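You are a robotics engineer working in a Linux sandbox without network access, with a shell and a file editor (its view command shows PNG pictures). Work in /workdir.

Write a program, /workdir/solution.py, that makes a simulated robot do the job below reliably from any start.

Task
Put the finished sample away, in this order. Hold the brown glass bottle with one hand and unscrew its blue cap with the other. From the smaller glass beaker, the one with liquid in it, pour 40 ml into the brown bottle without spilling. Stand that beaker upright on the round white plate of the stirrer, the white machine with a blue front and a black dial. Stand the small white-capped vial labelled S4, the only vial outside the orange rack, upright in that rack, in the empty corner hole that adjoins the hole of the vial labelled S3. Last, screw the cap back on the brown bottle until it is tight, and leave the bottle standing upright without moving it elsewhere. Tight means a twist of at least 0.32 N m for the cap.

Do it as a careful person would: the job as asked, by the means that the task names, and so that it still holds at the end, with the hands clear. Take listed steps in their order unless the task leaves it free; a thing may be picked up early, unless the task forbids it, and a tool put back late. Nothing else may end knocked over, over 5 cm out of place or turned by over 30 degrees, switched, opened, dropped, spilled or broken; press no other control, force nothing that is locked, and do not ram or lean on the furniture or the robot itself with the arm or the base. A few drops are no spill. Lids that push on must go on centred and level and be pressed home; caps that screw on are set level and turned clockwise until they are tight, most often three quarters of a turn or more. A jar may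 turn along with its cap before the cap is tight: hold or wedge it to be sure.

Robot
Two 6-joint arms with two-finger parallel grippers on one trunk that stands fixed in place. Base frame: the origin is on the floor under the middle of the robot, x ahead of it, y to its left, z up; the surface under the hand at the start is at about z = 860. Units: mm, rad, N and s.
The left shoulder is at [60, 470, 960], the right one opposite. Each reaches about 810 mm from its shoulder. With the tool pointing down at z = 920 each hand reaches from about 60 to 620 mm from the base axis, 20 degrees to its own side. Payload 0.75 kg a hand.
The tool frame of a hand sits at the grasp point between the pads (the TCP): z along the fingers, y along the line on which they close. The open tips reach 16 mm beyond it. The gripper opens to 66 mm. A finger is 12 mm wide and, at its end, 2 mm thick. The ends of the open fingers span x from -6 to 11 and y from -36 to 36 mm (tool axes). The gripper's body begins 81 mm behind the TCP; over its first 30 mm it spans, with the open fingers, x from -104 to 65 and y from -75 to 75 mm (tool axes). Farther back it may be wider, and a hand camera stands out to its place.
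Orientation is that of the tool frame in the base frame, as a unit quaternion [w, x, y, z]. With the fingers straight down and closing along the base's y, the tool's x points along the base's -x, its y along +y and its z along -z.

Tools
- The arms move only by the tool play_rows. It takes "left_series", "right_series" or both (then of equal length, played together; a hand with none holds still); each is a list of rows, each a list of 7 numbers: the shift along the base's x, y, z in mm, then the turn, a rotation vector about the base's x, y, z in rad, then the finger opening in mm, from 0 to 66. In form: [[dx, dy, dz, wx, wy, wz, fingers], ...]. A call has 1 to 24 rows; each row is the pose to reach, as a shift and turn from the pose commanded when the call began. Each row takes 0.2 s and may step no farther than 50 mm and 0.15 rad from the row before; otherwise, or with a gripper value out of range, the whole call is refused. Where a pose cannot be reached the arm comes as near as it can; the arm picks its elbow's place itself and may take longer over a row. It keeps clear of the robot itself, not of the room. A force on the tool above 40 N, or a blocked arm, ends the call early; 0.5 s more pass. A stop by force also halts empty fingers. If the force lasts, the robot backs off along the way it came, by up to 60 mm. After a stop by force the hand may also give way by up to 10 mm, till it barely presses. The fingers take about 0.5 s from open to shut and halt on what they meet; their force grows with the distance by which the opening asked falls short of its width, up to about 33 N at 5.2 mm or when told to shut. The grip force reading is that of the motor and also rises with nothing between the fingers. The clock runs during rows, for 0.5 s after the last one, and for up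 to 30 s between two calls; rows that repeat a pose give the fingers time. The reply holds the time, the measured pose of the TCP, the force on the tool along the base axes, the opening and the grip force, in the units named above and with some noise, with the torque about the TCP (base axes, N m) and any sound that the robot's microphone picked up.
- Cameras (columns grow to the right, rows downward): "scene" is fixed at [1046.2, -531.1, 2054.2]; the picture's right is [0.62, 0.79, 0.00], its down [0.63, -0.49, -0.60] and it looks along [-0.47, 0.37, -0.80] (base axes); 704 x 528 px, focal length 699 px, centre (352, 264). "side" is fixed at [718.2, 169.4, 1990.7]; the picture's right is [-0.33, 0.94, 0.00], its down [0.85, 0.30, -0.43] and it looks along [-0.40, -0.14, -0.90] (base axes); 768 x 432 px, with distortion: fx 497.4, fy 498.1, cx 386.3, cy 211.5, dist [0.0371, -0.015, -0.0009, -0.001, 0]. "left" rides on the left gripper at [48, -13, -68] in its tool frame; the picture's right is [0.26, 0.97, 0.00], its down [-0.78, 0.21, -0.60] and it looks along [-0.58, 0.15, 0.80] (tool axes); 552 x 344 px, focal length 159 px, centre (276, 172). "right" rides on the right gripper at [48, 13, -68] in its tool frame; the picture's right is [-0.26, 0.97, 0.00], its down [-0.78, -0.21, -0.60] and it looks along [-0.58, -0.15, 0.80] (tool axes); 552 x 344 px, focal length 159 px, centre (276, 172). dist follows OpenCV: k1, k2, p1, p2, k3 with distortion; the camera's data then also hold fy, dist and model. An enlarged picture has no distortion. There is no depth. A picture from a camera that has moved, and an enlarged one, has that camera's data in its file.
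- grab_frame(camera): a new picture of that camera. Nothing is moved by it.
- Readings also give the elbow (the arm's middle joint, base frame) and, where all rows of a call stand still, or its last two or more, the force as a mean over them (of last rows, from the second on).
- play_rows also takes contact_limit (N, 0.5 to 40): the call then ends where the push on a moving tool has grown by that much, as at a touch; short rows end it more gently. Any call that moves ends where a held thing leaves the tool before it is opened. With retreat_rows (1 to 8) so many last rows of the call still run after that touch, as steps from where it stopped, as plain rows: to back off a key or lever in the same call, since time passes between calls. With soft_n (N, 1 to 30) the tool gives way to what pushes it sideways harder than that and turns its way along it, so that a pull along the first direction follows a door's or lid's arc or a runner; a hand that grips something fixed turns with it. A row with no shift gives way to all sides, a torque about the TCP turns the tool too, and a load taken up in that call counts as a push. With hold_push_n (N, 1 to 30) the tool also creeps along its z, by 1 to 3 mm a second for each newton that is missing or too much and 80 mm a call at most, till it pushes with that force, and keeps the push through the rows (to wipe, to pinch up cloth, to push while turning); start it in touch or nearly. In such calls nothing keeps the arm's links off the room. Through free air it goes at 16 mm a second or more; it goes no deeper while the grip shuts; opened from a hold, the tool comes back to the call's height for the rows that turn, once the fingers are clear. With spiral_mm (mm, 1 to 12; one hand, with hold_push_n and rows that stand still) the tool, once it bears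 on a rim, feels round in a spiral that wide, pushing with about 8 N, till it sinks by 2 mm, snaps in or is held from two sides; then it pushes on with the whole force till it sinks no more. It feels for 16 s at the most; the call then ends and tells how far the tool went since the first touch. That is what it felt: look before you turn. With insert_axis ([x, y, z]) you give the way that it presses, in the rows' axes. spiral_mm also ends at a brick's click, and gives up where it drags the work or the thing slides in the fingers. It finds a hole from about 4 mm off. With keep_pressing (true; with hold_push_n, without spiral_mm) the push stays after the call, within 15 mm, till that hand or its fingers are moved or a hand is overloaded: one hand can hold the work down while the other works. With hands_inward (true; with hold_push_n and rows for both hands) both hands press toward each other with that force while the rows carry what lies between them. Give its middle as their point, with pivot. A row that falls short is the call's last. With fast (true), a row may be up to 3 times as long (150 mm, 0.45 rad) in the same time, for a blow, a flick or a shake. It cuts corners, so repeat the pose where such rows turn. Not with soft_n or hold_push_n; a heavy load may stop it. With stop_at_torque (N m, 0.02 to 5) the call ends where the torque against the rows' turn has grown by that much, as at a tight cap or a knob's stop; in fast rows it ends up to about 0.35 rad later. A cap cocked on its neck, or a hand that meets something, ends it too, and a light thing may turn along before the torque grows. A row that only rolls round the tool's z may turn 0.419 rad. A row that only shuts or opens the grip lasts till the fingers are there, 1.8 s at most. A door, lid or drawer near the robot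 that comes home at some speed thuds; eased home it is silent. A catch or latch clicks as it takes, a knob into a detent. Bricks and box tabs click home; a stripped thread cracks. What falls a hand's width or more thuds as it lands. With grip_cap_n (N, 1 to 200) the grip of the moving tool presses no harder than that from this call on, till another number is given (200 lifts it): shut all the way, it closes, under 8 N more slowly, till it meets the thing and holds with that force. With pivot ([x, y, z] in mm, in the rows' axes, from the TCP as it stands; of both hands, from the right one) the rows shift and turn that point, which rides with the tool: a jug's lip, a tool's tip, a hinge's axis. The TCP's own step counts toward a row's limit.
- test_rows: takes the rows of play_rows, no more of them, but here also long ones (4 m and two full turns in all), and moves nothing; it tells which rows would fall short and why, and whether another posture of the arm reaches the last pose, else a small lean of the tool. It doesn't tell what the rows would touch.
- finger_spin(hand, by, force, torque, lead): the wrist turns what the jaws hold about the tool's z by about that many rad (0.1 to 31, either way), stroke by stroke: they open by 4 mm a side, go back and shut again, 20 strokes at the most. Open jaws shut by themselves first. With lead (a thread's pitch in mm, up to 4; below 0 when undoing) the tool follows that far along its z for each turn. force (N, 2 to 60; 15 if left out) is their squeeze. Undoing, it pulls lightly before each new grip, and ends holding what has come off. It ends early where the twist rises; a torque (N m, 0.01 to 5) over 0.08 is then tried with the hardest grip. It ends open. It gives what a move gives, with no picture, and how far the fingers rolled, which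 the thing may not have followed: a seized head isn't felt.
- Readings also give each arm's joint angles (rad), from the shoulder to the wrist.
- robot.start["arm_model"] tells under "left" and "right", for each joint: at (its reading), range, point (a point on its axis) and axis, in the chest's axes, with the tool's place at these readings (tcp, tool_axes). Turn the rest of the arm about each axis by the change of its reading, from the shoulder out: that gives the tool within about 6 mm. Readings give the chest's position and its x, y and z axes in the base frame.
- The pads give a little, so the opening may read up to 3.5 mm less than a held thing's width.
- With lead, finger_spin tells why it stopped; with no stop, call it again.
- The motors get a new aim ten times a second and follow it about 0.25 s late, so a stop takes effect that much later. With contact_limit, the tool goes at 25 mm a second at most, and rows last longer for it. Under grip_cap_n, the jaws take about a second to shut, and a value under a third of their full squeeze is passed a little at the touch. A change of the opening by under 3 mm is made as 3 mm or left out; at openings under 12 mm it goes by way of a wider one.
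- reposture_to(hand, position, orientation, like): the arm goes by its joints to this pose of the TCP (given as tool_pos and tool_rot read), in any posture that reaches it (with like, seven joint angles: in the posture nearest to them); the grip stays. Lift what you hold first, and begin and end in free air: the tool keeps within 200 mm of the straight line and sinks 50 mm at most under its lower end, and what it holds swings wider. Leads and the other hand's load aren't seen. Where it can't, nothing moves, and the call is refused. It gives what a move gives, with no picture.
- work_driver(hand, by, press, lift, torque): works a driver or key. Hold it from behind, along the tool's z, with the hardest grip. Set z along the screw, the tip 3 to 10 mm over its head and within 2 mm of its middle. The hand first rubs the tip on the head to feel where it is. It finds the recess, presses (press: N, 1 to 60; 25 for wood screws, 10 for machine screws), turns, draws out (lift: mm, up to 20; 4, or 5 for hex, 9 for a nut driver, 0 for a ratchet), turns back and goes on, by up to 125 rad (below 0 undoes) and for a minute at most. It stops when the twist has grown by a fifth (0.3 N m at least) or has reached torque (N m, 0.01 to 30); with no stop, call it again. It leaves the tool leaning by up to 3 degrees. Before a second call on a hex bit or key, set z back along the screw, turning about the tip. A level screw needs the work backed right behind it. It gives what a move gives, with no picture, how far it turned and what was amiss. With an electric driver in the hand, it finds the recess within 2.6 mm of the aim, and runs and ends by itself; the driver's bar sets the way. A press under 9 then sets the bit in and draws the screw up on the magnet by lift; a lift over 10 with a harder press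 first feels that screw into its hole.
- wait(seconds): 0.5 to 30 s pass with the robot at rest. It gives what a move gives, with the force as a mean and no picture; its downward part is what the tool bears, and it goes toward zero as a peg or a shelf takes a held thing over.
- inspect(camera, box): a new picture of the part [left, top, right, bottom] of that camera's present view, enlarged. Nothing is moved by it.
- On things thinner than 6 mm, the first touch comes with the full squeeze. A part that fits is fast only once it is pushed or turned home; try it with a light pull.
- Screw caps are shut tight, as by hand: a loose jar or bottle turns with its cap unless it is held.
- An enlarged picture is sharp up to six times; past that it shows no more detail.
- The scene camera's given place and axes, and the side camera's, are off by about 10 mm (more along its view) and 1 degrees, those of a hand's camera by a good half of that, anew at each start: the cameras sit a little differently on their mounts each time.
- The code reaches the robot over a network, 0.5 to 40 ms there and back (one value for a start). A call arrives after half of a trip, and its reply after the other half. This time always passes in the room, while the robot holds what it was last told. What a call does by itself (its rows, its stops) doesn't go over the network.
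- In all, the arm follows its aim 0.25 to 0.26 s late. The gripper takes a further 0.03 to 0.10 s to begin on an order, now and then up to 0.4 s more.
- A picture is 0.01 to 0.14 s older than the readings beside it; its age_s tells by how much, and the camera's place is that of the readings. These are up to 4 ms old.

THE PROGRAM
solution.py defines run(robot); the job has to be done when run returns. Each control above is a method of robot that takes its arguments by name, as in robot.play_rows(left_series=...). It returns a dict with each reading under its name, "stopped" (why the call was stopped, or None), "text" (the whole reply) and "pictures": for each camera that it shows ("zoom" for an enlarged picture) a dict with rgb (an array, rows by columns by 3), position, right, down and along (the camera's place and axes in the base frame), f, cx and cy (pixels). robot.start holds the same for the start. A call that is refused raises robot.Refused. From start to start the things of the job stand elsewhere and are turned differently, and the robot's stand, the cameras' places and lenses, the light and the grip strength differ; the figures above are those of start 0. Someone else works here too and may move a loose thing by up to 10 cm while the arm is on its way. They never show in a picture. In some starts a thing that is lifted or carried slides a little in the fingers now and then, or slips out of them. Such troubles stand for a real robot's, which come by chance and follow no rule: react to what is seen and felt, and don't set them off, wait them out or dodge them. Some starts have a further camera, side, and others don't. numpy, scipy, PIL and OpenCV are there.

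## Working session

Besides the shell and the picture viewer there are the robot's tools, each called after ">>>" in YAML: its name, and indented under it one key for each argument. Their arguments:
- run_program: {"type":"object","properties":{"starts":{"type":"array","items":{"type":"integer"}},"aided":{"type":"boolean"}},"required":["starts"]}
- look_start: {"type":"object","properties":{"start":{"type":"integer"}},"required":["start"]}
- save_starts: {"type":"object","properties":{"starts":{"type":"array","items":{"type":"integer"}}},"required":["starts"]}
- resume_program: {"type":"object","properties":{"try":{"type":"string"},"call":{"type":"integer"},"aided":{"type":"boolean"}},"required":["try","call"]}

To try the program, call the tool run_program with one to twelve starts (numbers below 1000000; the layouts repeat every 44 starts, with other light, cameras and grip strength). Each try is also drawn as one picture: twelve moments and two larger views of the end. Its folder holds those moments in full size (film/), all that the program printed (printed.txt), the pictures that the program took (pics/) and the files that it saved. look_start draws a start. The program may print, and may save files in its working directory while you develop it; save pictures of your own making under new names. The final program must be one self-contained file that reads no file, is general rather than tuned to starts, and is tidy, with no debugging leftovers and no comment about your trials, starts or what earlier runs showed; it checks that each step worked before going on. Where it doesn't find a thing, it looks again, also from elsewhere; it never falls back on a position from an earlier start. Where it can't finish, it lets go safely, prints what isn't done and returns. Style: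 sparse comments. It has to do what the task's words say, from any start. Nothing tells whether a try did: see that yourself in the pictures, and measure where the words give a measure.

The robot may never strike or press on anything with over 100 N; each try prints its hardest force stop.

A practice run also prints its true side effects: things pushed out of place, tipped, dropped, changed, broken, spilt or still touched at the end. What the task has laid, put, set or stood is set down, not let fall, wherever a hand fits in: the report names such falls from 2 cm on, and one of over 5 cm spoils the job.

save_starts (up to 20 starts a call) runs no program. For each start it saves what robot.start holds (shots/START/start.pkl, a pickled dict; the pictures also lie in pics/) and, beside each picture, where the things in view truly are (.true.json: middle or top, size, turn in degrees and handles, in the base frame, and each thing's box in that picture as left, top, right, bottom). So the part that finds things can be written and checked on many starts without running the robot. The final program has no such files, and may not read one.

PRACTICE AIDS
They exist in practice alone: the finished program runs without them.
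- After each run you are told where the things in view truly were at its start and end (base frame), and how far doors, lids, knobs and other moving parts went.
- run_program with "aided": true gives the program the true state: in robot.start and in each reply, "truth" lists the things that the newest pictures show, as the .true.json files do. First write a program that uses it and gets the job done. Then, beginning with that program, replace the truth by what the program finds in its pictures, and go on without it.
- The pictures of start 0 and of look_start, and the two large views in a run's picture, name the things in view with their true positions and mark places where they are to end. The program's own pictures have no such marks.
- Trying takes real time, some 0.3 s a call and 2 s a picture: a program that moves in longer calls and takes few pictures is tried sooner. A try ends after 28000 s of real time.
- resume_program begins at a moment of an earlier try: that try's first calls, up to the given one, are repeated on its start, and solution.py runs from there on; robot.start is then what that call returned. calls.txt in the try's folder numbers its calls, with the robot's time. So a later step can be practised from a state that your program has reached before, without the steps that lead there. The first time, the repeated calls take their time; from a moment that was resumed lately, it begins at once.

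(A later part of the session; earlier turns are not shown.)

```bash
cd /workdir; cat src/d_things.py; cat tools/build.sh tools/v4.sh; cat exp/f1.py; cat exp/v4t.py; cat exp/head.py
```

```text
class Thing:
    """Something that stands on the bench: its outline as (radius, height) steps, its looks and its place."""

    name, outline, circles, edges = '', [], [], []
    spread = (10, 10, 2, 1e-5, 1e-5, 1e-5)
    likely, certain = 0.45, 0.4
    sway = 1e-5

    def __init__(self, place=None):
        self.place, self.axes = place, np.eye(3)

    def middle(self):
        return self.place + self.outline[-1][1] / 2 * UP

    def size(self):
        return float(np.hypot(self.outline[0][0], self.outline[-1][1] / 2)) + 10

    def gap(self, points):
        """Distance from the nearest of these points."""
        d = points - self.place
        out = np.hypot(d[:, 0], d[:, 1])
        return min(float(np.hypot(np.maximum(out - r, 0), np.maximum(d[:, 2] - h, 0)).min()) for r, h in self.outline)

    def search(self, plane, views, taken=()):
        """Look for it all over a plane."""
        for place, score in plane.search(views, self.circles, 8):
            if score > self.likely and all(other.gap(place[None]) > 0 for other in taken):
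                self.place = place
                return True
        return False

    def confirm(self, view, height=0.0):
        """Measure its place in a close picture, if it stands where it was thought to."""
        place, axes, share = fit([view], self.edges, at(self.place, height), self.axes, self.spread, (8, 4, 2, 1.3))
        if share[0] < self.certain or abs(place[2] - BENCH - height) > 7:
            return False
        self.place, self.axes = place, axes
        return True

    def follow(self, view, axes, foot):
        """Its axes and foot between the fingers, from a view in the tool's frame and what they last were."""
        seen, turned, share = fit([view], self.edges, foot, axes, (4, 0.7, 4, 1e-5, self.sway, 1e-5), (8, 4, 2, 1.3))
        return (turned, seen) if share[0] > 0.8 * self.certain else (axes, foot)


def cap_edge(foot, keep=None):
    return Edge([ring(23.7, foot), ring(23.7, foot + 25), ring(23.1, foot + 26)], blueness, 15, hull=True, keep=keep)


def neck_edge(radius):
    return Edge([ring(radius, 113), ring(radius, 136)], darkness, 12, hull=True, keep=lambda p: p[:, 2] > 117)


def brought_to(height, view, middle, radius):
    """The middle of a level ring that is known to lie at this height, from where its near side was seen."""
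    near = radius * level(bearing(view.p - middle))
    ray = middle + near - view.p
    return view.p + ray * (BENCH + height - view.p[2]) / ray[2] - near


class Cap(Thing):
    name, outline = 'blue cap', [(23.5, 26)]
    circles, edges = [(23, 26, blueness, 25)], [cap_edge(0)]
    sway = 0.1
    SEATED, LOOSE = 116.0, 120.0

    @staticmethod
    def from_below(view, foot):
        """Foot and tilt of a cap that is about at this foot, seen from under its rim."""
        near = level(bearing(view.p - foot))
        edges = [cap_edge(0, lambda p: p[:, 2] > 2), Edge([ring(23.5, 0, 90)], darkness, 8, keep=lambda p: p @ near > 12)]
        fits = [fit([view], edges, foot + up * UP, spread=(3, 3, 5, 0.03, 0.03, 1e-5), reaches=(6, 3, 1.5, 1.0)) for up in (-6, 0, 6)]
        foot, axes, share = max(fits, key=lambda found: found[2][0])
        if share[0] < 0.4:
            raise Failed('the cap does not show over the bottle')
        return foot, np.arccos(min(axes[2, 2], 1))


class Bottle(Thing):
    name = 'brown bottle'
    MOUTH = 136.0
    BODY = [Edge([ring(35, 3), ring(35, 88), ring(17.5, 113)], darkness, 15, hull=True, keep=lambda p: p[:, 2] < 110)]
    NECK = [neck_edge(17.5)]
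    likely = 0.8

    def __init__(self):
        super().__init__()
        self.wear_cap(True)

    def wear_cap(self, capped):
        self.capped = capped
        self.outline = [(35, 92), (28, 106), (23.5, 146) if capped else (18.5, self.MOUTH)]
        self.edges = self.BODY + ([cap_edge(Cap.SEATED)] if capped else self.NECK)
        self.circles = [(35, 88, darkness, 30), (23, 142, blueness, 25) if capped else (35, 2, darkness, 30)]

    @classmethod
    def from_below(cls, view, place):
        """The middle of the mouth, seen from close under it. So near, the neck shows its full width."""
        ahead = level(bearing(place - view.p))
        fits = [fit([view], [neck_edge(18.4)], place + s * ahead, spread=(4, 4, 3, 1e-5, 1e-5, 1e-5), reaches=(6, 3, 1.5, 1.0))
                for s in (-7, 0, 7)]
        place, _, share = max(fits, key=lambda found: found[2][0])
        if share[0] < 0.4:
            raise Failed("the bottle's neck does not show")
        return brought_to(cls.MOUTH, view, place + cls.MOUTH * UP, 18.5)

    def confirm(self, view, height=0.0):
        """Also notes, by the colour of its top, whether it wears the cap."""
        capped, top = self.capped, view.project(self.place + ring(8, 130, 12))
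        if view.inside(top).all():
            self.wear_cap(np.median(view.sample(view.signal(blueness), top[None])) > 25)
        found = super().confirm(view, height)
        if not found:
            self.wear_cap(capped)
        return found


class Beaker(Thing):
    name, outline = 'small beaker', [(28, 71)]
    RIM, BORE, HEIGHT, FLOOR = 26.2, 24.5, 70.0, 1.5
    ML_PER_MM = np.pi * BORE ** 2 / 1000
    circles = [(26, 70, darkness, 6, True)]
    edges = [Edge([ring(RIM, HEIGHT)], darkness, 6, width=1.3),
             Edge([ring(24.6, 0.3), ring(25.7, 2), ring(25.7, 66)], darkness, 4, width=0.8, hull=True, keep=lambda p: p[:, 2] < 60)]
    likely, certain = 0.38, 0.35

    def follow(self, view, axes, foot):
        """Clear glass has faint edges, so every way of sliding is tried: turn, drop, depth, side shift, side lean."""
        def seat(x):
            swing = turn(np.radians([x[4], x[0], 0]))
            up = swing @ axes[:, 2]
            return swing @ axes, swing @ foot - np.outer(x[1], up) + np.outer(x[2], np.cross([0, 1, 0], up)) + [0, x[3], 0]

        def misfit(x):
            aligned = np.mean([edge.alignment(view, *seat(x)) for edge in self.edges], axis=0)
            return 4e-5 * x[0] ** 2 + 0.0012 * x[2] ** 2 + 0.004 * (x[3] ** 2 + x[4] ** 2) - aligned

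        def refined(x):
            return minimize(lambda y: misfit(y)[0], x, method='Nelder-Mead',
                            options=dict(initial_simplex=np.vstack([x, x + np.eye(5)]), xatol=0.1, fatol=1e-3))

        drops, depths = np.mgrid[-9:42, -9:10].reshape(2, -1)
        turns = np.arange(-46, 19, 2)
        misfits = np.array([misfit([a, drops, depths, 0, 0]) for a in turns])
        i, j = np.unravel_index(misfits.argmin(), misfits.shape)
        best = refined(np.array([turns[i], drops[j], depths[j], 0, 0], float))
        unmoved = min(misfit([0, *np.mgrid[-2.5:3:0.5, -3:3.5:0.5].reshape(2, -1), y, 0]).min() for y in (-1, -0.5, 0, 0.5, 1))
        if best.fun > min(-0.25, unmoved - 0.065):
            return axes, foot
        turned, feet = seat(best.x)
        return turned, feet[0]

    def content(self, view):
        """Millilitres by the liquid's surface, or None if it does not show."""
        levels = np.arange(3, 62, 0.25)
        uv = view.project(self.place + ring(self.BORE, 0, 90) + levels[:, None, None] * UP)
        out = (np.roll(uv, -1, 1) - np.roll(uv, 1, 1))[..., ::-1] * [1, -1]
        out *= np.sign(((uv - uv.mean(1, keepdims=True)) * out).sum((1, 2), keepdims=True))
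        out *= 0.8 * view.f / view.depth(self.middle()) / np.linalg.norm(out, axis=2, keepdims=True)
        wet = cv2.GaussianBlur(view.signal(wetness), (0, 0), 1.0)
        score = np.tanh((view.sample(wet, uv - out) - view.sample(wet, uv + out)) / 15).mean(1)
        best = score.argmax()
        if score[best] < 0.3:
            return None
        weight = np.maximum(score - 0.6 * score[best], 0) * (np.abs(levels - levels[best]) < 3)
        return float(weight @ levels / weight.sum() - self.FLOOR) * self.ML_PER_MM

    def spout(self, view):
        """Bearing of the spout in a picture from above."""
        bearings, span = np.radians(np.arange(0, 360, 5.0)), np.radians(np.linspace(-12, 12, 9))
        dark = cv2.GaussianBlur(view.signal(darkness), (0, 0), 0.3 * view.f / view.depth(self.place + self.HEIGHT * UP))
        a = bearings[:, None] + span

        def shade(r):
            return view.sample(dark, view.project(self.place + np.dstack([r * np.cos(a), r * np.sin(a), 0 * a + self.HEIGHT])))

        def line(r):
            return np.tanh((shade(r) - (shade(r - 2.2) + shade(r + 2.2)) / 2) / 25).mean(1)

        return bearings[np.argmax(line(self.RIM + 3 - 7.8 * np.abs(span)) - line(self.RIM))]

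    @classmethod
    def tilt_for(cls, content):
        """The tilt at which this much stays in the beaker."""
        x = (np.arange(200) / 100 - 0.995) * cls.BORE
        tilts = np.radians(np.arange(88, 5, -0.25))[:, None]
        depth = np.maximum(cls.HEIGHT - cls.FLOOR - (cls.BORE - x) * np.tan(tilts) + 1.3 / np.cos(tilts), 0)
        return float(np.interp(content, depth @ np.sqrt(cls.BORE ** 2 - x ** 2) * cls.BORE / 50000, tilts[:, 0]))


class LargeBeaker(Thing):
    """It only has to be kept clear of."""

    name, outline = 'large beaker', [(42, 96)]
    circles = [(34.8, 94, darkness, 6, True)]
    likely = 0.42


class Vial(Thing):
    name, outline = 'vial S4', [(15, 60)]
    circles = [(14.7, 60, brightness, 8)]
    edges = [Edge([ring(14.7, 60)], brightness, 5, either=True)]
    likely, certain = 0.65, 0.6


class Plate(Thing):
    TOP = 70.0
    name, outline = "stirrer's plate", [(100, TOP)]
    circles = [(67, TOP, brightness, 6)]
    edges = [Edge([ring(67.2, TOP - 6.5), ring(67.2, TOP)], brightness, 3, hull=True, either=True)]


class Rack(Thing):
    """Its x points to the back, away from the robot."""

    name, outline = 'orange rack', [(83, 65)]
    HOLES = [(x, y) for x in (-21, 21) for y in (-42, 0, 42)]
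    TOP, FLOOR = 26.0, 4.0
    edges = [Edge([rectangle((0, 0), (94, 136), TOP, 30)], orangeness, 20)] + [
        Edge([rectangle(hole, (32, 32), 26, 6)], darkness, 6) for hole in HOLES]
    spread = (10, 10, 2, 1e-5, 1e-5, 0.1)
    likely, certain = 0.3, 0.25

    def hole(self, xy):
        return self.place + self.axes @ [*xy, self.FLOOR]

    def gap(self, points):
        d = np.abs((points - self.place) @ self.axes) - [47, 68, self.TOP]
        vials = [Vial(self.hole(hole)).gap(points) for hole in self.HOLES]
        return min(float(np.linalg.norm(np.maximum(d, 0), axis=1).min()), *vials)

    def search(self, plane, views, taken=()):
        """Look for an orange rectangle of its size."""
        votes, count = 0, 0
        for view in views:
            flat, valid = plane.lay(view, orangeness, 22)
            if valid.any():
                orange = (flat > np.median(flat[valid]) + 70) & valid
                votes += cv2.morphologyEx(orange.astype(np.uint8), cv2.MORPH_CLOSE, np.ones((31, 31))) * valid
                count += valid.astype(int)
        share = (votes / np.maximum(count, 3)).astype(np.float32)
        s = np.arange(-66, 67) * plane.step
        found = []
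        for heading in np.radians(np.arange(-88, 90, 4)):
            x, y = np.abs(np.dstack(np.meshgrid(s, s, indexing='ij')) @ rot_z(heading)[:2, :2]).transpose(2, 0, 1)
            inside = (x < 47) & (y < 68)
            around = (x < 62) & (y < 83) & ~inside
            score = cv2.filter2D(share, -1, (inside / inside.sum() - around / around.sum()).astype(np.float32))
            found.append((*plane.peaks(score, 1)[0], heading))
        place, score, heading = max(found, key=lambda entry: entry[1])
        if score > self.likely:
            self.place, self.axes = place, rot_z(heading)
        return score > self.likely


def label_scores(view, foot):
    """How well the label of a vial reads as S1, S2 and S3."""
    a, z = np.meshgrid(bearing(view.p - foot) + np.arange(-20, 20, 0.25) / 14, np.arange(49, 25, -0.25))
    flat = view.sample(view.signal(darkness), view.project(foot + np.dstack([14 * np.cos(a), 14 * np.sin(a), z])))

    def ink(image):
        return cv2.GaussianBlur(image, (0, 0), 1.5) - cv2.GaussianBlur(image, (0, 0), 6)

    scores = []
    for digit in '123':
        best = -1
        for scale in (0.9, 1.0, 1.1):
            text = np.zeros((120, 160), np.uint8)
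            cv2.putText(text, 'S', (12, 100), cv2.FONT_HERSHEY_SIMPLEX, 3.7, 255, 9)
            cv2.putText(text, digit, (86, 100), cv2.FONT_HERSHEY_SIMPLEX, 2.6, 255, 9)
            text = cv2.resize(text, None, fx=scale / 2, fy=0.5, interpolation=cv2.INTER_AREA).astype(np.float32)
            best = max(best, cv2.matchTemplate(ink(flat), ink(text), cv2.TM_CCOEFF_NORMED).max())
        scores.append(float(best))
    return scores
#!/bin/bash
# build.sh [exp]: with an experiment file -> dev build; without -> final build
cd /workdir
cat src/[a-y]_*.py dev/harness.py > dev/prog.py
if [ -n "$1" ]; then cat dev/prog.py dev/inst.py exp/$1.py > solution.py; else cat src/[a-z]_*.py > solution.py; fi
python3 -m py_compile solution.py
cd /workdir; (cat exp/head.py; echo "RATE,BACK,CLEAR,SPOUT,WAIT=$1"; cat exp/v4t.py) > exp/v4.py; tools/build.sh v4
watch(Hand,'shut',lambda s,o,*a:fmt(s.side,a[0],s.width,s.pose()[1]-[0,0,BENCH]))
watch(Hand,'ease',lambda s,o,*a:fmt(who(3,1),o,*ft(s),s.carried()[1]-[0,0,BENCH]))
watch(CapWork,'stroke',lambda s,o,*a:fmt(a[0],s.heading(),*ft(s.turner),'tw',s.twist(),s.turner.pose()[1]-[0,0,BENCH],'hw',s.holder.width,(o or '')[:60]) if s.turner.grip==0 else None)
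watch(CapWork,'hold',lambda s,o,*a:fmt(s.holder.side,s.pitch,*s.ends,'w',s.holder.width))
watch(CapWork,'tighten',lambda s,o,*a:G.update(tw=round(s.twist(),2),screwed=round(s.screwed,1)) or fmt(s.screwed,s.twist()))
watch(Beaker,'content',lambda s,o,*a:fmt(o))
watch(Pouring,'plan_pour',lambda s,o,*a:fmt(*o,'spout',s.spout))
watch(Pouring,'tip',lambda s,o,*a:fmt(*np.degrees(a[2:]),o and np.degrees(o),'offset',np.degrees(s.offset)))
watch(Pouring,'measure',lambda s,o,*a:G.setdefault('ml',[]).append(round(o,1)) or fmt(o))
watch(Racking,'choose_hole',lambda s,o,*a:fmt(s.hole,s.rack.hole(s.hole)))
watch(Bench,'calibrate',lambda s,o,*a:fmt(sum(x[0] is a[0] for x in s.sightings)))
watch(Job,'search',lambda s,o,*a:print('searched',a[1].name,G['r'].n) or fmt(a[1].name,a[1].place))
watch(Bottle,'confirm',lambda s,o,*a:fmt(o,s.capped,'blue',np.median(a[0].sample(a[0].signal(blueness),a[0].project(s.place+ring(8,130,12))[None]))))
_review=Hand.review
def review(s,limit=np.inf):
    old=s.seat; look=s.look; box=[]
    s.look=lambda *a:box.append(look(*a)) or box[-1]
    try: return _review(s,limit)
    finally:
        del s.look
        cl=type(s.load).__name__; ax,foot=s.carried(); t=G['r'].truth.get(TN[cl][0]); e=''
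        if cl=='Vial': t=G['r'].vial
        if t: e=fmt('err',foot+ax[:,2]*TN[cl][1]-t['centre'],'tilt',np.degrees(np.arccos(min(1,ax[2,2]))),t.get('tilt'))
        say('review',cl,who(2,2),'same' if s.seat[1] is old[1] else fmt('NEW turn',np.degrees(turn_of(s.seat[0]@s.first_seat[0].T)),'foot',s.seat[1]-s.first_seat[1]),e)
        if cl=='Beaker':
            v=box[0]; v.signals={}; v.tool=s.pose(); v.seat=old; v.truth=t; name='f%03d_r_Beaker'%G['r'].n; keep(name,v)
            cv2.imwrite(name+'.jpg',drawfit(v,s.load.edges,foot,ax)[...,::-1])
Hand.review=review
RESUME=None
def run(robot):
    r=G['r']=Log(robot); G['keep']=True
    if RESUME: k0,(job,caps,pouring,racking)=restore(r,RESUME)
    else: k0=0; job=Job(r); caps,pouring,racking=CapWork(job),Pouring(job),Racking(job)
    def survey():
        job.survey(); say(*[fmt(t.name,t.place) for t in job.things])
    steps=[survey,caps.open,pouring.pour,pouring.stand,racking.stow,caps.close]
    for k,step in list(enumerate(steps))[k0:]:
        say('=====',k,step.__name__)
        for _ in range(5):
            try: step(); break
            except Exception as e:
                say(traceback.format_exc()); print('FAIL',step.__name__,r.n,repr(e))
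                if not isinstance(e,Failed): return
                if not (job.withdraw() or job.withdraw()): return
        else: return
        light(job); save(r,'s%d'%(k+1),(k+1,(job,caps,pouring,racking)))
    print('DONE',G.get('ml'),G.get('tw'),G.get('screwed'))

def run(robot):
    r=G['r']=Log(robot); G['keep']=False
    k0,(job,caps,P,racking)=restore(r,'034_start22/s2'); P.missed=None
    L,hand=job.hands
    def pouring(side,direction,tilt,up=0.0):
        axes=turn(tilt*np.cross(UP,level(direction)))@rot_z(direction-side)
        lip=at(job.bottle.place,Bottle.MOUTH+CLEAR+min(25,(17-BACK)/np.tan(max(tilt,0.1)))+up)-BACK*level(direction)
        return axes,lip-axes@(RIM*level(side)+Beaker.HEIGHT*UP)
    RIM=Beaker.RIM+(3 if SPOUT else 0)
    P.pouring=pouring
    job.look_at(hand,job.bottle); c=P.measure(); heading,side,direction=P.plan_pour(); side,direction=0.0,0.9; print(c,heading,side,direction,P.spout)
    if SPOUT:
        by=wrap(heading-P.spout); p=at(job.beaker.place,52); h0=P.spout+np.pi*(abs(wrap(P.spout+by/2-heading))>np.pi/2)
        hand.go(facing(h0,np.pi/2),p+60*UP); hand.reach(facing(h0,np.pi/2),p); hand.settle(facing(h0,np.pi/2),p); hand.fingers(0,rest=2)
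        hand.reach(facing(h0,np.pi/2),p+10*UP); hand.along([(facing(h0+s*by,np.pi/2),p+10*UP) for s in hand.eased(20)]); hand.reach(facing(h0+by,np.pi/2),p-3*UP); hand.fingers(OPEN,rest=2)
        hand.reach(facing(h0+by,np.pi/2),p+70*UP); c=P.measure(); side=wrap(P.spout-heading); print(c,P.spout,side)
    h=direction-np.pi/2-0.15
    L.go(facing(h,0.1),at(job.bottle.place,205)-130*level(h))
    P.lift(heading)
    pose=lambda t,up=0.: hand.carrying(*P.pouring(side,direction,t,up))
    def shot(n): cv2.imwrite('p%02d.jpg'%n,L.look(at(job.bottle.place,140)-15*level(direction),40).rgb[::-1,::-1,::-1])
    hand.go(*pose(0.5,20),speed=140); start=Beaker.tilt_for(c)-0.1-0.05*SPOUT; end=Beaker.tilt_for(c-40)-0.01-0.03*SPOUT
    hand.along([pose(0.5+s*(start-0.5),20-20*s) for s in hand.eased(8)])
    lip=hand.seat[1]+hand.seat[0]@(Beaker.RIM*level(side)+Beaker.HEIGHT*UP)
    hand.settle(*pose(start),across=1.5,height=1.5,point=lip,tries=4); t=end; shot(0)
    hand.along([pose(a) for a in np.linspace(start,end,int((end-start)/RATE))]); shot(1)
    hand.call('wait',seconds=WAIT); shot(2); print('tilt',np.degrees(np.arccos(hand.carried()[0][2,2])))
    hand.along([pose(t+s*(0.5-t),20*s**2) for s in hand.eased(10)])
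    home=hand.home[1]; hand.go(*hand.carrying(rot_z(heading),home+40*UP)); hand.put(heading,home); P.back_off(heading); job.rest(L)
    hand.go(facing(direction,1.0),at(job.bottle.place,170)-90*level(direction)); cv2.imwrite('p03.jpg',hand.look(at(job.bottle.place,20)-30*level(direction),90).rgb[::-1,::-1,::-1])
    print('left',P.measure())
    P.lift(heading); real=Bottle(); real.place=job.bottle.place; job.left.things=hand.things=job.things+(real,)
    job.bottle.place=at((420,-400),0); job.bottle.outline=[(1,1)]; side,direction=0,0.2
    hand.go(*pose(0.5,20),speed=140); hand.along([pose(0.5+s*1.45,25) for s in hand.eased(20)]); hand.call('wait',seconds=6)
    hand.along([pose(1.95-s*1.45,25) for s in hand.eased(12)]); hand.go(*hand.carrying(rot_z(heading),home+40*UP)); hand.put(heading,home); P.back_off(heading)
watch(Hand,'shut',lambda s,o,*a:fmt(s.side,a[0],s.width,s.pose()[1]-[0,0,BENCH]))
watch(Hand,'ease',lambda s,o,*a:fmt(who(3,1),o,*ft(s),s.carried()[1]-[0,0,BENCH]))
watch(CapWork,'stroke',lambda s,o,*a:fmt(a[0],s.heading(),*ft(s.turner),'tw',s.twist(),s.turner.pose()[1]-[0,0,BENCH],'hw',s.holder.width,(o or '')[:60]) if s.turner.grip==0 else None)
watch(CapWork,'hold',lambda s,o,*a:fmt(s.holder.side,s.pitch,*s.ends,'w',s.holder.width))
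watch(CapWork,'tighten',lambda s,o,*a:G.update(tw=round(s.twist(),2),screwed=round(s.screwed,1)) or fmt(s.screwed,s.twist()))
watch(Beaker,'content',lambda s,o,*a:fmt(o))
watch(Pouring,'plan_pour',lambda s,o,*a:fmt(*o,'spout',s.spout))
watch(Pouring,'tip',lambda s,o,*a:fmt(*np.degrees(a[2:]),o and np.degrees(o),'offset',np.degrees(s.offset)))
watch(Pouring,'measure',lambda s,o,*a:G.setdefault('ml',[]).append(round(o,1)) or fmt(o))
watch(Racking,'choose_hole',lambda s,o,*a:fmt(s.hole,s.rack.hole(s.hole)))
watch(Bench,'calibrate',lambda s,o,*a:fmt(sum(x[0] is a[0] for x in s.sightings)))
watch(Job,'search',lambda s,o,*a:print('searched',a[1].name,G['r'].n) or fmt(a[1].name,a[1].place))
watch(Bottle,'confirm',lambda s,o,*a:fmt(o,s.capped,'blue',np.median(a[0].sample(a[0].signal(blueness),a[0].project(s.place+ring(8,130,12))[None]))))
_review=Hand.review
def review(s,limit=np.inf):
    old=s.seat; look=s.look; box=[]
    s.look=lambda *a:box.append(look(*a)) or box[-1]
    try: return _review(s,limit)
    finally:
        del s.look
        cl=type(s.load).__name__; ax,foot=s.carried(); t=G['r'].truth.get(TN[cl][0]); e=''
        if cl=='Vial': t=G['r'].vial
        if t: e=fmt('err',foot+ax[:,2]*TN[cl][1]-t['centre'],'tilt',np.degrees(np.arccos(min(1,ax[2,2]))),t.get('tilt'))
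        say('review',cl,who(2,2),'same' if s.seat[1] is old[1] else fmt('NEW turn',np.degrees(turn_of(s.seat[0]@s.first_seat[0].T)),'foot',s.seat[1]-s.first_seat[1]),e)
        if cl=='Beaker':
            v=box[0]; v.signals={}; v.tool=s.pose(); v.seat=old; v.truth=t; name='f%03d_r_Beaker'%G['r'].n; keep(name,v)
            cv2.imwrite(name+'.jpg',drawfit(v,s.load.edges,foot,ax)[...,::-1])
Hand.review=review
```

```bash
cd /workdir; cat src/b_survey.py src/c_fit.py; cat dev/harness.py; cat dev/inst.py
```

```text
class Bench:
    """Map of the bench top from the scene camera; hand pictures matched to it calibrate cameras and arms."""

    AREA = (240.0, 720.0, -620.0, 480.0)
    SCENE_SPREAD = [8, 8, 12, 0.015, 0.015, 0.015]
    JOINT_SPREAD = [0.02, 0.015, 0.015, 0.06, 0.05, 0.06]
    SAG_SPREAD = [0.004, 0.004, 0.006]
    # x, y towards the arm's side, height, swerve, pitch, roll
    TOUR = [(340, 330, 270, 0.0, 1.95, 0.0), (330, 190, 250, 0.2, 1.65, 1.3), (380, 150, 250, -0.2, 1.5, -1.4),
            (400, 60, 250, 0.0, 0.6, -2.6), (420, 0, 250, 0.3, 0.2, -1.9), (400, 100, 240, 0.0, 1.1, 0.0),
            (420, 20, 250, -0.3, 0.4, 1.9), (400, -100, 250, 0.15, 0.7, 2.9), (470, 80, 240, 0.15, 0.85, 2.9),
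            (380, 250, 250, 0.2, 0.9, 2.6), (330, 420, 230, 0.1, 1.1, 2.8)]

    def __init__(self, robot, arms):
        self.robot, self.arms = robot, arms
        self.given = View(robot.start['pictures']['scene'])
        self.error = np.zeros(6)
        self.sightings = []
        x0, x1, y0, y1 = self.AREA
        x, y = np.meshgrid(np.arange(x0, x1), np.arange(y0, y1), indexing='ij')
        self.grid = np.dstack([x, y, np.full_like(x, BENCH)])
        self.pixels = self.given.project(self.grid)

    def scene(self):
        return self.given.shifted(self.error)

    def zoom(self, target, radius):
        """An enlarged picture from the scene camera."""
        scene = self.scene()
        h, w = scene.rgb.shape[:2]
        box = box_round((target - scene.p) @ scene.R, radius, scene.f, scene.centre, w, h)
        return View(self.robot.inspect(camera='scene', box=box)['pictures']['zoom']).placed(scene.R, scene.p)

    def mosaic(self, scale=3):
        """The scene camera's view of the bench, put together from enlarged pictures."""
        view = self.scene()
        h, w = view.rgb.shape[:2]
        wanted = view.project(self.grid[30:400:20, 150:900:20].reshape(-1, 3))
        whole = self.robot.inspect(camera='scene', box=[0, 0, w, h])['pictures']['zoom']['rgb']
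        rgb = cv2.resize(whole, None, fx=scale, fy=scale, interpolation=cv2.INTER_CUBIC)
        view.f, view.centre = view.f * scale, view.centre * scale
        for i, j in np.ndindex(scale, scale):
            box = [i * w // scale, j * h // scale, -(-(i + 1) * w // scale), -(-(j + 1) * h // scale)]
            if np.all((wanted > box[:2]) & (wanted < box[2:]), axis=1).sum() < 8:
                continue
            tile = View(self.robot.inspect(camera='scene', box=box)['pictures']['zoom'])
            k = view.f / tile.f
            shift = view.centre - k * tile.centre + 0.5 * (k - 1)
            rgb = cv2.warpAffine(tile.rgb, np.array([[k, 0, shift[0]], [0, k, shift[1]]]), rgb.shape[1::-1],
                                 dst=rgb, borderMode=cv2.BORDER_TRANSPARENT)
        view.rgb = rgb
        return view

    def flatten(self, view):
        """Fine texture of the bench as seen from straight above at 1 mm a pixel, and where it is valid."""
        uv = view.project(self.grid)
        blur = ((self.grid - view.p) ** 2).sum(2) / (view.p[2] - BENCH) / view.f
        valid = view.inside(uv, 1) & (view.depth(self.grid) > 10) & (blur < 5)
        valid = cv2.erode(valid.astype(np.uint8), np.ones((9, 9), np.uint8))
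        grey = np.log(view.rgb.astype(np.float32).mean(2) + 8)
        flat = view.sample(cv2.GaussianBlur(grey, (0, 0), 0.5), uv)
        fine = cv2.GaussianBlur(flat, (0, 0), 1.2) - cv2.GaussianBlur(flat, (0, 0), 7)
        return np.clip(fine, -0.5, 0.3) * valid, valid

    def draw(self):
        self.overview = self.mosaic()
        self.map, valid = self.flatten(self.overview)
        grain = cv2.cornerMinEigenVal(cv2.GaussianBlur(self.map, (0, 0), 1), 15)
        grain *= cv2.erode(valid, np.ones((21, 21), np.uint8))
        peaks = (grain == cv2.dilate(grain, np.ones((17, 17), np.uint8))) & (grain > np.percentile(grain[valid > 0], 60))
        self.marks = np.argwhere(peaks)

    def match(self, view, half, reach, least):
        """Marks found again in a view: their numbers, pixels, weights (2 by 2) and scores."""
        flat, valid = self.flatten(view)
        pad = half + reach
        flat, drawn = np.pad(flat, pad), np.pad(self.map, pad)
        valid = cv2.dilate(valid, np.ones((reach, reach), np.uint8))
        found = []
        for n, (i, j) in enumerate(self.marks):
            if not valid[i, j]:
                continue
            patch = drawn[i + reach:i + pad + half + 1, j + reach:j + pad + half + 1]
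            s = cv2.matchTemplate(flat[i:i + 2 * pad + 1, j:j + 2 * pad + 1], patch, cv2.TM_CCOEFF_NORMED)
            a, b = np.unravel_index(s.argmax(), s.shape)
            if s[a, b] < least or min(a, b) < 1 or max(a, b) >= 2 * reach:
                continue
            s = s[a - 1:a + 2, b - 1:b + 2].astype(float)
            mixed = (s[2, 0] + s[0, 2] - s[0, 0] - s[2, 2]) / 4
            curve = np.array([[2 * s[1, 1] - s[0, 1] - s[2, 1], mixed], [mixed, 2 * s[1, 1] - s[1, 0] - s[1, 2]]])
            sharp, ways = np.linalg.eigh(curve)
            if sharp[0] < 1e-4:
                continue
            fine = np.linalg.solve(curve, [(s[2, 1] - s[0, 1]) / 2, (s[1, 2] - s[1, 0]) / 2])
            if np.abs(fine).max() < 1.5:
                place = self.grid[i, j] + [a - reach + fine[0], b - reach + fine[1], 0]
                found.append((n, view.project(place), (ways * np.sqrt(sharp / sharp[1])).T, s[1, 1]))
        return [np.array(column) for column in zip(*found)] if len(found) >= 6 else None

    def register(self, arm, view, reach):
        """Match a hand picture to the map and keep what fits one camera pose."""
        x, rng = np.zeros(6), np.random.default_rng(0)
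        spread = np.array([20, 20, 20, 0.07, 0.07, 0.07])
        for half, far, least, noise in ((32, reach, 0.4, 4), (22, 10, 0.55, 1.5), (16, 4, 0.65, 0.5)):
            found = self.match(view.shifted(x), half, far, least)
            if found is None:
                return False
            which, uv, weight, score = found
            places = self.grid[tuple(self.marks[which].T)]

            def misses(y):
                return np.einsum('nij,nj->ni', weight, (view.shifted(y).hit(uv) - places)[:, :2]).ravel()

            if half == 32:
                now = misses(x)
                J = np.array([misses(0.01 * d) - now for d in np.diag(spread)]).T * 100
                guesses = []
                for _ in range(300):
                    k = 2 * rng.choice(len(which), 3, replace=False)
                    A = J[np.r_[k, k + 1]]
                    y = np.linalg.solve(A.T @ A + 5 * np.eye(6), -A.T @ now[np.r_[k, k + 1]])
                    guesses.append((score @ np.exp(-((now + J @ y).reshape(-1, 2) ** 2).sum(1) / 32), y))
                x = max(guesses, key=lambda guess: guess[0])[1] * spread
            x = least_squares(lambda y: np.r_[misses(y) / noise, y / spread], x, loss='cauchy', x_scale=spread).x
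        good = np.linalg.norm(misses(x).reshape(-1, 2), axis=1) < 1.2
        if good.sum() < max(8, 0.6 * len(good)):
            return False
        self.sightings.append((arm, view, self.pixels[tuple(self.marks[which[good]].T)], uv[good], weight[good]))
        return True

    def adjust(self):
        """Fit the scene camera's and both arms' errors to all sightings; gives each sighting's misfit."""
        if not self.sightings:
            return []
        spread = np.concatenate([self.SCENE_SPREAD] + [np.r_[self.JOINT_SPREAD, a.camera_spread, self.SAG_SPREAD] for a in self.arms])
        prior = np.concatenate([np.zeros(6)] + [np.r_[np.zeros(6), a.camera_error, np.zeros(3)] for a in self.arms])
        part = {self.arms[0]: slice(6, 21), self.arms[1]: slice(21, 36)}

        def misses(x):
            scene = self.given.shifted(x[:6])
            return [np.einsum('nij,nj->ni', weight,
                              (view.placed(*arm.eye(view.q, x[part[arm]])).hit(uv) - scene.hit(pixels))[:, :2]).ravel()
                    for arm, view, pixels, uv, weight in self.sightings]

        x = np.r_[self.error, self.arms[0].error, self.arms[1].error]
        x = least_squares(lambda y: np.r_[softened(np.concatenate(misses(y)) / 1.2), (y - prior) / spread], x,
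                          x_scale=spread, max_nfev=8).x
        self.error = x[:6]
        scene = self.scene()
        self.grid = scene.hit(self.pixels)
        self.overview = self.overview.placed(scene.R, scene.p)
        for arm in self.arms:
            arm.error = x[part[arm]]
        return [float(np.sqrt(np.mean(m ** 2))) for m in misses(x)]

    def parking(self, arm):
        """Joint readings at which the arm is out of the way and hides least from the scene camera."""
        wanted, eye = self.grid[50:300:20, 200:800:20], self.scene().p
        places = [(abs(a), arm.solve(facing(a, 1.4), at(arm.base + 250 * level(a), 330)))
                  for a in np.sign(arm.base[1]) * np.arange(0, 1.8, 0.35)]
        return min(places, key=lambda place: arm.hides(eye, wanted, place[1]).mean() + 0.01 * place[0])[1]

    def tour(self, arm):
        """Joint readings from which a hand sees the bench from many sides."""
        side = np.sign(arm.base[1])
        stops = []
        for x, y, height, swerve, pitch, roll in self.TOUR:
            p = at((x, side * y), height)
            stops.append(arm.solve(facing(bearing(p - arm.base) + side * swerve, pitch, side * roll), p))
        return [q for q in stops if q is not None]

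    def calibrate(self, arm, views):
        """Find an arm's errors from its pictures."""
        sight_fingers(arm, views)
        for last_round in (False, True):
            for view in views:
                used = [s[1].q for s in self.sightings if s[0] is arm]
                if not any(q is view.q for q in used):
                    reach = 55 if len(used) < 3 else 12 if last_round else 25
                    if self.register(arm, view.placed(*arm.eye(view.q)), reach):
                        self.adjust()
            misfits = self.adjust()
            while max(misfits, default=0) > 1.5:
                del self.sightings[np.argmax(misfits)]
                misfits = self.adjust()
        return sum(s[0] is arm for s in self.sightings) >= 5


def softened(misses):
    return misses * np.sqrt(2 / (1 + np.sqrt(1 + misses ** 2)))


def sight_fingers(arm, views):
    """Find how the camera sits on the hand from the outline of the open fingers."""
    grey = np.percentile([view.rgb.mean(2) for view in views], 75, axis=0).astype(np.float32)
    grey = cv2.resize(grey, None, fx=3, fy=3, interpolation=cv2.INTER_CUBIC)
    dark = (grey < np.percentile(grey, [8, 65]).mean()).astype(np.uint8)
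    outside = cv2.distanceTransform(1 - dark, cv2.DIST_L2, 5) - cv2.distanceTransform(dark, cv2.DIST_L2, 5)
    outside = cv2.GaussianBlur(outside / 3, (0, 0), 3).astype(float)
    finger = np.vstack([np.linspace([2.1, 33, 15.5], [5.3, 33, 15.5], 3), np.linspace([-3.1, 33.6, 9.9], [-19.3, 38, -35], 9),
                        np.linspace([9.2, 37.7, 11.1], [14.7, 48.6, -15], 7)])
    outline, camera = np.vstack([finger, finger * [1, -1, 1]]), views[0].placed(*arm.mount)

    def misses(x):
        return map_coordinates(outside, (3 * camera.shifted(x).project(outline) - 0.5).T[::-1], order=1, mode='nearest')

    spread = np.array([6, 6, 6, 0.008, 0.008, 0.008])
    x = min((np.r_[3.0 * np.array(k) - 12, 0, 0, 0] for k in np.ndindex(9, 9, 9)), key=lambda x: np.abs(misses(x)).mean())
    x = least_squares(lambda y: np.r_[2 * misses(y), y / spread], x, x_scale=spread).x
    if misses(x).std() < 0.5:
        arm.error[6:12] = x
        arm.camera_error, arm.camera_spread = x, np.array([0.3, 0.3, 0.3, 0.003, 0.003, 0.003])


def tones(rgb, floor=15):
    """Colours on a scale on which a step of 1 is about one percent."""
    return 100 * np.log(rgb.astype(np.float32) + floor)


def brightness(rgb):
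    return tones(rgb).mean(2)


def darkness(rgb):
    return -brightness(rgb)


def blueness(rgb):
    return 1.5 * tones(rgb, 80) @ np.float32([-1, 0, 1])


def orangeness(rgb):
    return tones(rgb) @ np.float32([1.3, 0, -1])


def wetness(rgb):
    return tones(rgb) @ np.float32([-2.3, 0.9, 0.9])


def streaks(rgb):
    """The direction of the slope of brightness, as a vector at twice its angle."""
    grey = cv2.GaussianBlur(brightness(rgb), (0, 0), 0.6)
    x, y = cv2.Sobel(grey, -1, 1, 0) / 8, cv2.Sobel(grey, -1, 0, 1) / 8
    a, b, power = (cv2.GaussianBlur(image, (0, 0), 1.0) for image in (x * x - y * y, 2 * x * y, x * x + y * y))
    return np.dstack([a, b]) / (power + 4)[..., None]


def ring(radius, z, n=72):
    a = np.arange(n) * 2 * np.pi / n
    return np.c_[radius * np.cos(a), radius * np.sin(a), np.full(n, float(z))]


def rectangle(middle, size, z, n=12):
    s, o = (np.arange(n) + 1) / (n + 1) - 0.5, np.full(n, 0.5)
    return np.c_[middle[0] + size[0] * np.r_[s, o, -s, -o], middle[1] + size[1] * np.r_[-o, s, o, -s], np.full(4 * n, float(z))]


class Edge:
    """A contour of a thing: a step down in a signal from inside to outside, or a line of some width."""

    def __init__(self, points, signal, contrast, width=0.0, hull=False, either=False, keep=None):
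        self.cloud, self.signal, self.contrast = np.vstack(points), signal, contrast
        self.width, self.hull, self.either, self.keep = width, hull, either, keep

    def points(self, project):
        if not self.hull:
            return self.cloud
        uv = project(self.cloud)
        hull = cv2.convexHull(uv.astype(np.float32), returnPoints=False).ravel()
        hull = np.r_[hull, hull[0]]
        way = np.r_[0, np.cumsum(np.linalg.norm(np.diff(uv[hull], axis=0), axis=1))]
        stops = np.linspace(0, way[-1], 90, endpoint=False)
        return np.column_stack([np.interp(stops, way, self.cloud[hull, k]) for k in range(3)])

    def strength(self, inner, on, outer):
        if not self.width:
            return np.abs(inner - outer) if self.either else inner - outer
        ridge = on - 0.7 * np.maximum(inner, outer) - 0.3 * np.minimum(inner, outer)
        return np.maximum(ridge, 0.7 * np.minimum(inner, outer) + 0.3 * np.maximum(inner, outer) - on) if self.either else ridge

    def seek(self, view, place, reach):
        """Where the contour lies in a view, up to reach mm off: points, pixels, normals per mm, count of points in view."""
        points = self.points(lambda cloud: view.project(place(cloud)))
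        uv = view.project(place(points))
        scale = view.f / max(view.depth(place(points)).mean(), 20)
        soft = max(1.0, 0.35 * scale * self.width if self.width else 0.1 * scale * reach)
        along = np.roll(uv, -1, 0) - np.roll(uv, 1, 0)
        out = along[:, ::-1] * [1, -1] / np.maximum(np.linalg.norm(along, axis=1, keepdims=True), 1e-6)
        out *= np.sign(((uv - uv.mean(0)) * out).sum())
        n = int(2 * (reach * scale + 6 * soft))
        steps = np.arange(-n, n + 1) / 2
        spots = uv[:, None] + steps[:, None] * out[:, None]
        values = sum(view.sample(view.signal(self.signal), spots + k * along[:, None] / 8) for k in (-1, 0, 1)) / 3
        values = cv2.GaussianBlur(values, (2 * int(6 * soft) + 1, 1), 2 * soft, borderType=cv2.BORDER_REPLICATE)
        gap = int(round((5 if self.width else 3) * soft))
        score = self.strength(np.roll(values, gap, 1), values, np.roll(values, -gap, 1))
        peak = (score >= np.roll(score, 1, 1)) & (score >= np.roll(score, -1, 1)) & (np.abs(steps) <= reach * scale + 0.5)
        merit = np.tanh(score / (4 * self.contrast)) * (1 - 0.5 * (steps / (reach * scale + 1)) ** 2)
        k = np.where(peak, merit, -2).argmax(1)
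        a, b, c = (score[np.arange(len(k)), k + d] for d in (-1, 0, 1))
        shown = view.inside(uv, 3) & (True if self.keep is None else self.keep(points))
        good = shown & peak.any(1) & (b > self.contrast)
        offset = steps[k] + 0.25 * (a - c) / np.minimum(a + c - 2 * b, -1e-6)
        return points[good], (uv + offset[:, None] * out)[good], out[good] / scale, shown.sum()

    def alignment(self, view, axes, feet):
        """For each foot, how well the contour runs along the picture's lines. One seen edge-on counts less."""
        points = self.points(lambda cloud: view.project(feet.mean(0) + cloud @ axes.T))
        uv = view.project(feet[:, None] + points @ axes.T)
        x, y = (np.roll(uv, -1, 1) - np.roll(uv, 1, 1)).transpose(2, 0, 1)
        a, b = view.sample(view.signal(streaks), uv).transpose(2, 0, 1)
        length = np.hypot(x, y) + 1e-6
        along = (a * (y * y - x * x) - 2 * b * x * y) / length ** 2 * view.inside(uv, 1)
        width = np.abs((uv[..., 0] * y - uv[..., 1] * x).sum(1)) / length.sum(1)
        return along[:, slice(None) if self.keep is None else self.keep(points)].mean(1) * np.minimum(1, 0.6 + width / 20)


STANDING = (10, 10, 1, 1e-5, 1e-5, 1e-5)


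def tamed(misses):
    return 0.5 * np.sign(misses) * np.sqrt(np.log1p(misses ** 2))


def fit(views, edges, p, R=np.eye(3), spread=STANDING, reaches=(6, 3, 1.5)):
    """Fit a thing's pose to its edges; gives its place, its axes and the share of the edges found in each view."""
    p0, spread, x = np.array(p, float), np.array(spread, float), np.zeros(6)

    def placed(y, points):
        return p0 + y[:3] + points @ (turn(y[3:]) @ R).T

    def misses(y):
        return [((views[i].project(placed(y, points)) - uv) * out).sum(1) for i, points, uv, out, _ in found]

    for reach in reaches:
        found = [(i, *edge.seek(view, lambda points: placed(x, points), reach)) for i, view in enumerate(views) for edge in edges]
        x = least_squares(lambda y: np.r_[tamed(np.concatenate(misses(y)) * 4 / reach), y / spread], x,
                          x_scale=spread, max_nfev=25).x
    share = np.zeros((2, len(views)))
    for m, (i, *_, n) in zip(misses(x), found):
        share[:, i] += (np.abs(m) < 0.5 * reaches[-1]).sum(), n
    return p0 + x[:3], turn(x[3:]) @ R, share[0] / np.maximum(share[1], 30)


class Plane:
    """A level grid on which pictures are laid to search them for things of known height."""

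    def __init__(self, low, high, step=1.5):
        self.step = step
        self.xy = np.dstack(np.meshgrid(np.arange(low[0], high[0], step), np.arange(low[1], high[1], step), indexing='ij'))

    def lay(self, view, signal, height):
        """A view's signal on the grid at this height, and where it is in view and sharp."""
        points = np.dstack([self.xy, np.full(self.xy.shape[:2], BENCH + height)])
        uv = view.project(points)
        blur = ((points - view.p) ** 2).sum(2) / max(view.p[2] - BENCH - height, 1) / view.f
        return view.sample(view.signal(signal), uv), view.inside(uv, 1) & (view.depth(points) > 10) & (blur < 6)

    def circles(self, view, radius, height, signal, contrast, line=False):
        """For each place, the share of a circle round it that shows in the view."""
        flat, valid = self.lay(view, signal, height)
        flat = cv2.GaussianBlur(flat, (0, 0), 0.7)
        edge = Edge([ring(radius, height)], signal, contrast, width=line)

        def moved(image, d):
            shift = np.float32([[1, 0, -d[1] / self.step], [0, 1, -d[0] / self.step]])
            return cv2.warpAffine(image, shift, image.shape[::-1], borderMode=cv2.BORDER_REPLICATE)

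        total = np.zeros_like(flat)
        for out in ring(1, 0, 20):
            across = np.cross(UP, out)
            smooth = (moved(flat, 2 * across) + moved(flat, -2 * across)) / 2
            gap = out * (3 if line else 2)
            strength = edge.strength(moved(smooth, -gap), smooth, moved(smooth, gap))
            total += moved(np.clip(strength / contrast, -0.5, 1) * valid, radius * out) / 20
        return total

    def peaks(self, score, count=3, gap=30):
        """The best places and their scores."""
        score, found = score.copy(), []
        for _ in range(count):
            best = np.unravel_index(score.argmax(), score.shape)
            found.append((at(self.xy[best], 0), float(score[best])))
            score[np.linalg.norm(self.xy - self.xy[best], axis=2) < gap] = -1
        return found

    def search(self, views, circles, count=3):
        """The places at which most views show these circles."""
        shares = np.sort([sum(self.circles(view, *circle) for circle in circles) for view in views], axis=0)
        return self.peaks(shares[-max(2, len(views) // 4):].mean(0), count)


import pickle, os, time, sys
np.set_printoptions(precision=1,suppress=True,linewidth=200)
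class Log:
    def __init__(s,robot):
        s.r=robot; s.start=robot.start; s.Refused=robot.Refused; s.n=0; s.last=robot.start; s.truth={}
        s.add('start',{},robot.start)
    def add(s,n,kw,o):
        o2=dict(o); o2['pictures']={c:{k:v for k,v in p.items() if k!='rgb'} for c,p in o.get('pictures',{}).items()}
        for t in o.get('truth',[])[::-1]: s.truth[t['name']]=t
        s.vial=s.truth.get('sample vial')
        with open('log.pkl','ab') as f: pickle.dump(dict(call=n,kw=kw,out=o2,n=s.n),f)
    def __getattr__(s,n):
        if n.startswith('__'): raise AttributeError(n)
        def f(**kw):
            o=getattr(s.r,n)(**kw); s.n+=1; s.add(n,kw,o)
            if 'left_tool_pos' in o: s.last=o
            return o
        return f
class _P(pickle.Pickler):
    def persistent_id(s,o):
        if isinstance(o,Log): return 'robot'
        if isinstance(o,Edge):
            for k,e in enumerate(Bottle.BODY+Bottle.NECK):
                if o is e: return 'edg:%d'%k
        if isinstance(o,(type,type(save))) and o.__name__ in globals() and globals()[o.__name__] is o and o.__module__==__name__: return 'cls:'+o.__name__
class _U(pickle.Unpickler):
    def persistent_load(s,i): return s.robot if i=='robot' else (Bottle.BODY+Bottle.NECK)[int(i[4:])] if i[:3]=='edg' else globals()[i[4:]]
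def save(r,name,obj):
    with open(name+'.st','wb') as f: _P(f).dump((r.n,obj))
def restore(r,path):
    with open('/workdir/runs/'+path+'.st' if path[0]!='/' else path,'rb') as f:
        u=_U(f); u.robot=r; n,obj=u.load()
    if r is not None: r.n=n
    return obj
def keep(name,view):
    with open(name+'.vw','wb') as f: _P(f).dump((0,view))
def shot(name,view): cv2.imwrite(name+'.png',view.rgb[...,::-1]); keep(name,view)
def tr(r,*names):
    r.grab_frame(camera='scene')
    return ' '.join('%s %s y%d t%d'%(n[:6],[int(x) for x in r.truth[n]['centre']],r.truth[n]['yaw'],r.truth[n]['tilt']) for n in names)
def ft(a): return np.r_[a.reply[a.side+'_ft_force']],'T%+.2f'%a.reply[a.side+'_ft_torque'][2]
def extra(o): return [l for l in o['text'].split('\n') if not l.startswith(('left_','right_','chest','t:')) and 'joints allow' not in l]


import inspect as _insp, traceback
G={}
def drawfit(v,edges,p,R=np.eye(3),reach=1.5,scale=1.0):
    im=cv2.resize(v.rgb,None,fx=scale,fy=scale,interpolation=cv2.INTER_CUBIC).copy(); place=lambda c:p+c@R.T
    def dots(uv,col,r):
        for q in uv*scale-.5:
            if abs(q).max()<5000: cv2.circle(im,(int(q[0]*16),int(q[1]*16)),r,col,-1,cv2.LINE_AA,4)
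    for e in edges:
        dots(v.project(place(e.points(lambda c:v.project(place(c))))),(255,0,0),12)
        dots(e.seek(v,place,reach)[1],(0,255,0),12)
    return im
def say(*a):
    r=G['r']; print('[%d t%.0f]'%(r.n,r.last.get('t',0)),*a,flush=True,file=G.setdefault('f',None) or G.update(f=open('log.txt','a')) or G['f'])
def who(k=2,n=2): return '<'.join(f.function for f in _insp.stack()[k:k+n])
TN={'Bottle':('lab bottle',68),'Cap':('cap',13),'Beaker':('small beaker',36),'Vial':('sample vial',28),'Plate':('stirrer plate',70)}
def true_of(name):
    t=G['r'].truth.get(name)
    if name=='sample vial': t=G['r'].vial
    return None if t is None else np.array(t.get('centre',t.get('top')),float)
_fit=fit
def fit(views,edges,p,R=np.eye(3),*a,**k):
    out=_fit(views,edges,p,R,*a,**k)
    fr=_insp.stack()[1]; me=fr.frame.f_locals.get('self'); w=who(2,3); cl=type(me).__name__
    if cl=='NoneType': cl='Cap'
    if cl=='CapWork': cl='Cap' if edges[0].signal is blueness else 'Bottle'
    if cl=='Pouring': cl='Bottle'
    if cl=='Racking': cl='Vial'
    e=''
    if cl in TN and 'follow' not in w and true_of(TN[cl][0]) is not None: e='err %s'%(out[0]+out[1][:,2]*TN[cl][1]-true_of(TN[cl][0]))
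    say('fit',cl,w,'sh',' '.join('%.2f'%s for s in out[2]),out[0]-[0,0,BENCH],'moved',out[0]-p,'tilt%.1f'%np.degrees(np.arccos(min(1,out[1][2,2]))),e)
    G['k']=G.get('k',0)+1; name='f%03d_%d_%s'%(G['r'].n,G['k'],cl)
    cv2.imwrite(name+'.jpg',drawfit(views[-1],edges,out[0],out[1])[...,::-1])
    if G.get('keep'):
        v=copy.copy(views[-1]); v.signals={}; v.fit=(p,R,out); keep(name,v)
    return out
_play=Arm.play
def _p(self,aims,grip=None,**o):
    s=_play(self,aims,grip,**o)
    if s or extra(self.reply)[1:] or G.get('verbose'): say(self.side,who(3,4),'stop:',s,*ft(self),'w%.1f'%self.width,self.pose()[1]-[0,0,BENCH],extra(self.reply))
    return s
Arm.play=_p
def watch(cls,name,after):
    f=getattr(cls,name)
    def g(self,*a,**k):
        out=f(self,*a,**k); m=after(self,out,*a); m and say(cls.__name__+'.'+name,m); return out
    setattr(cls,name,g)
def fmt(*a): return ' '.join('%.2f'%x if isinstance(x,(float,np.floating)) else str(x) for x in a)
def light(job):
    for v in [job.bench.given,job.bench.overview]+[s[1] for s in job.bench.sightings]: v.signals.clear()
    for s in job.bench.sightings: s[1].rgb=s[1].rgb[:1,:1].copy()
```

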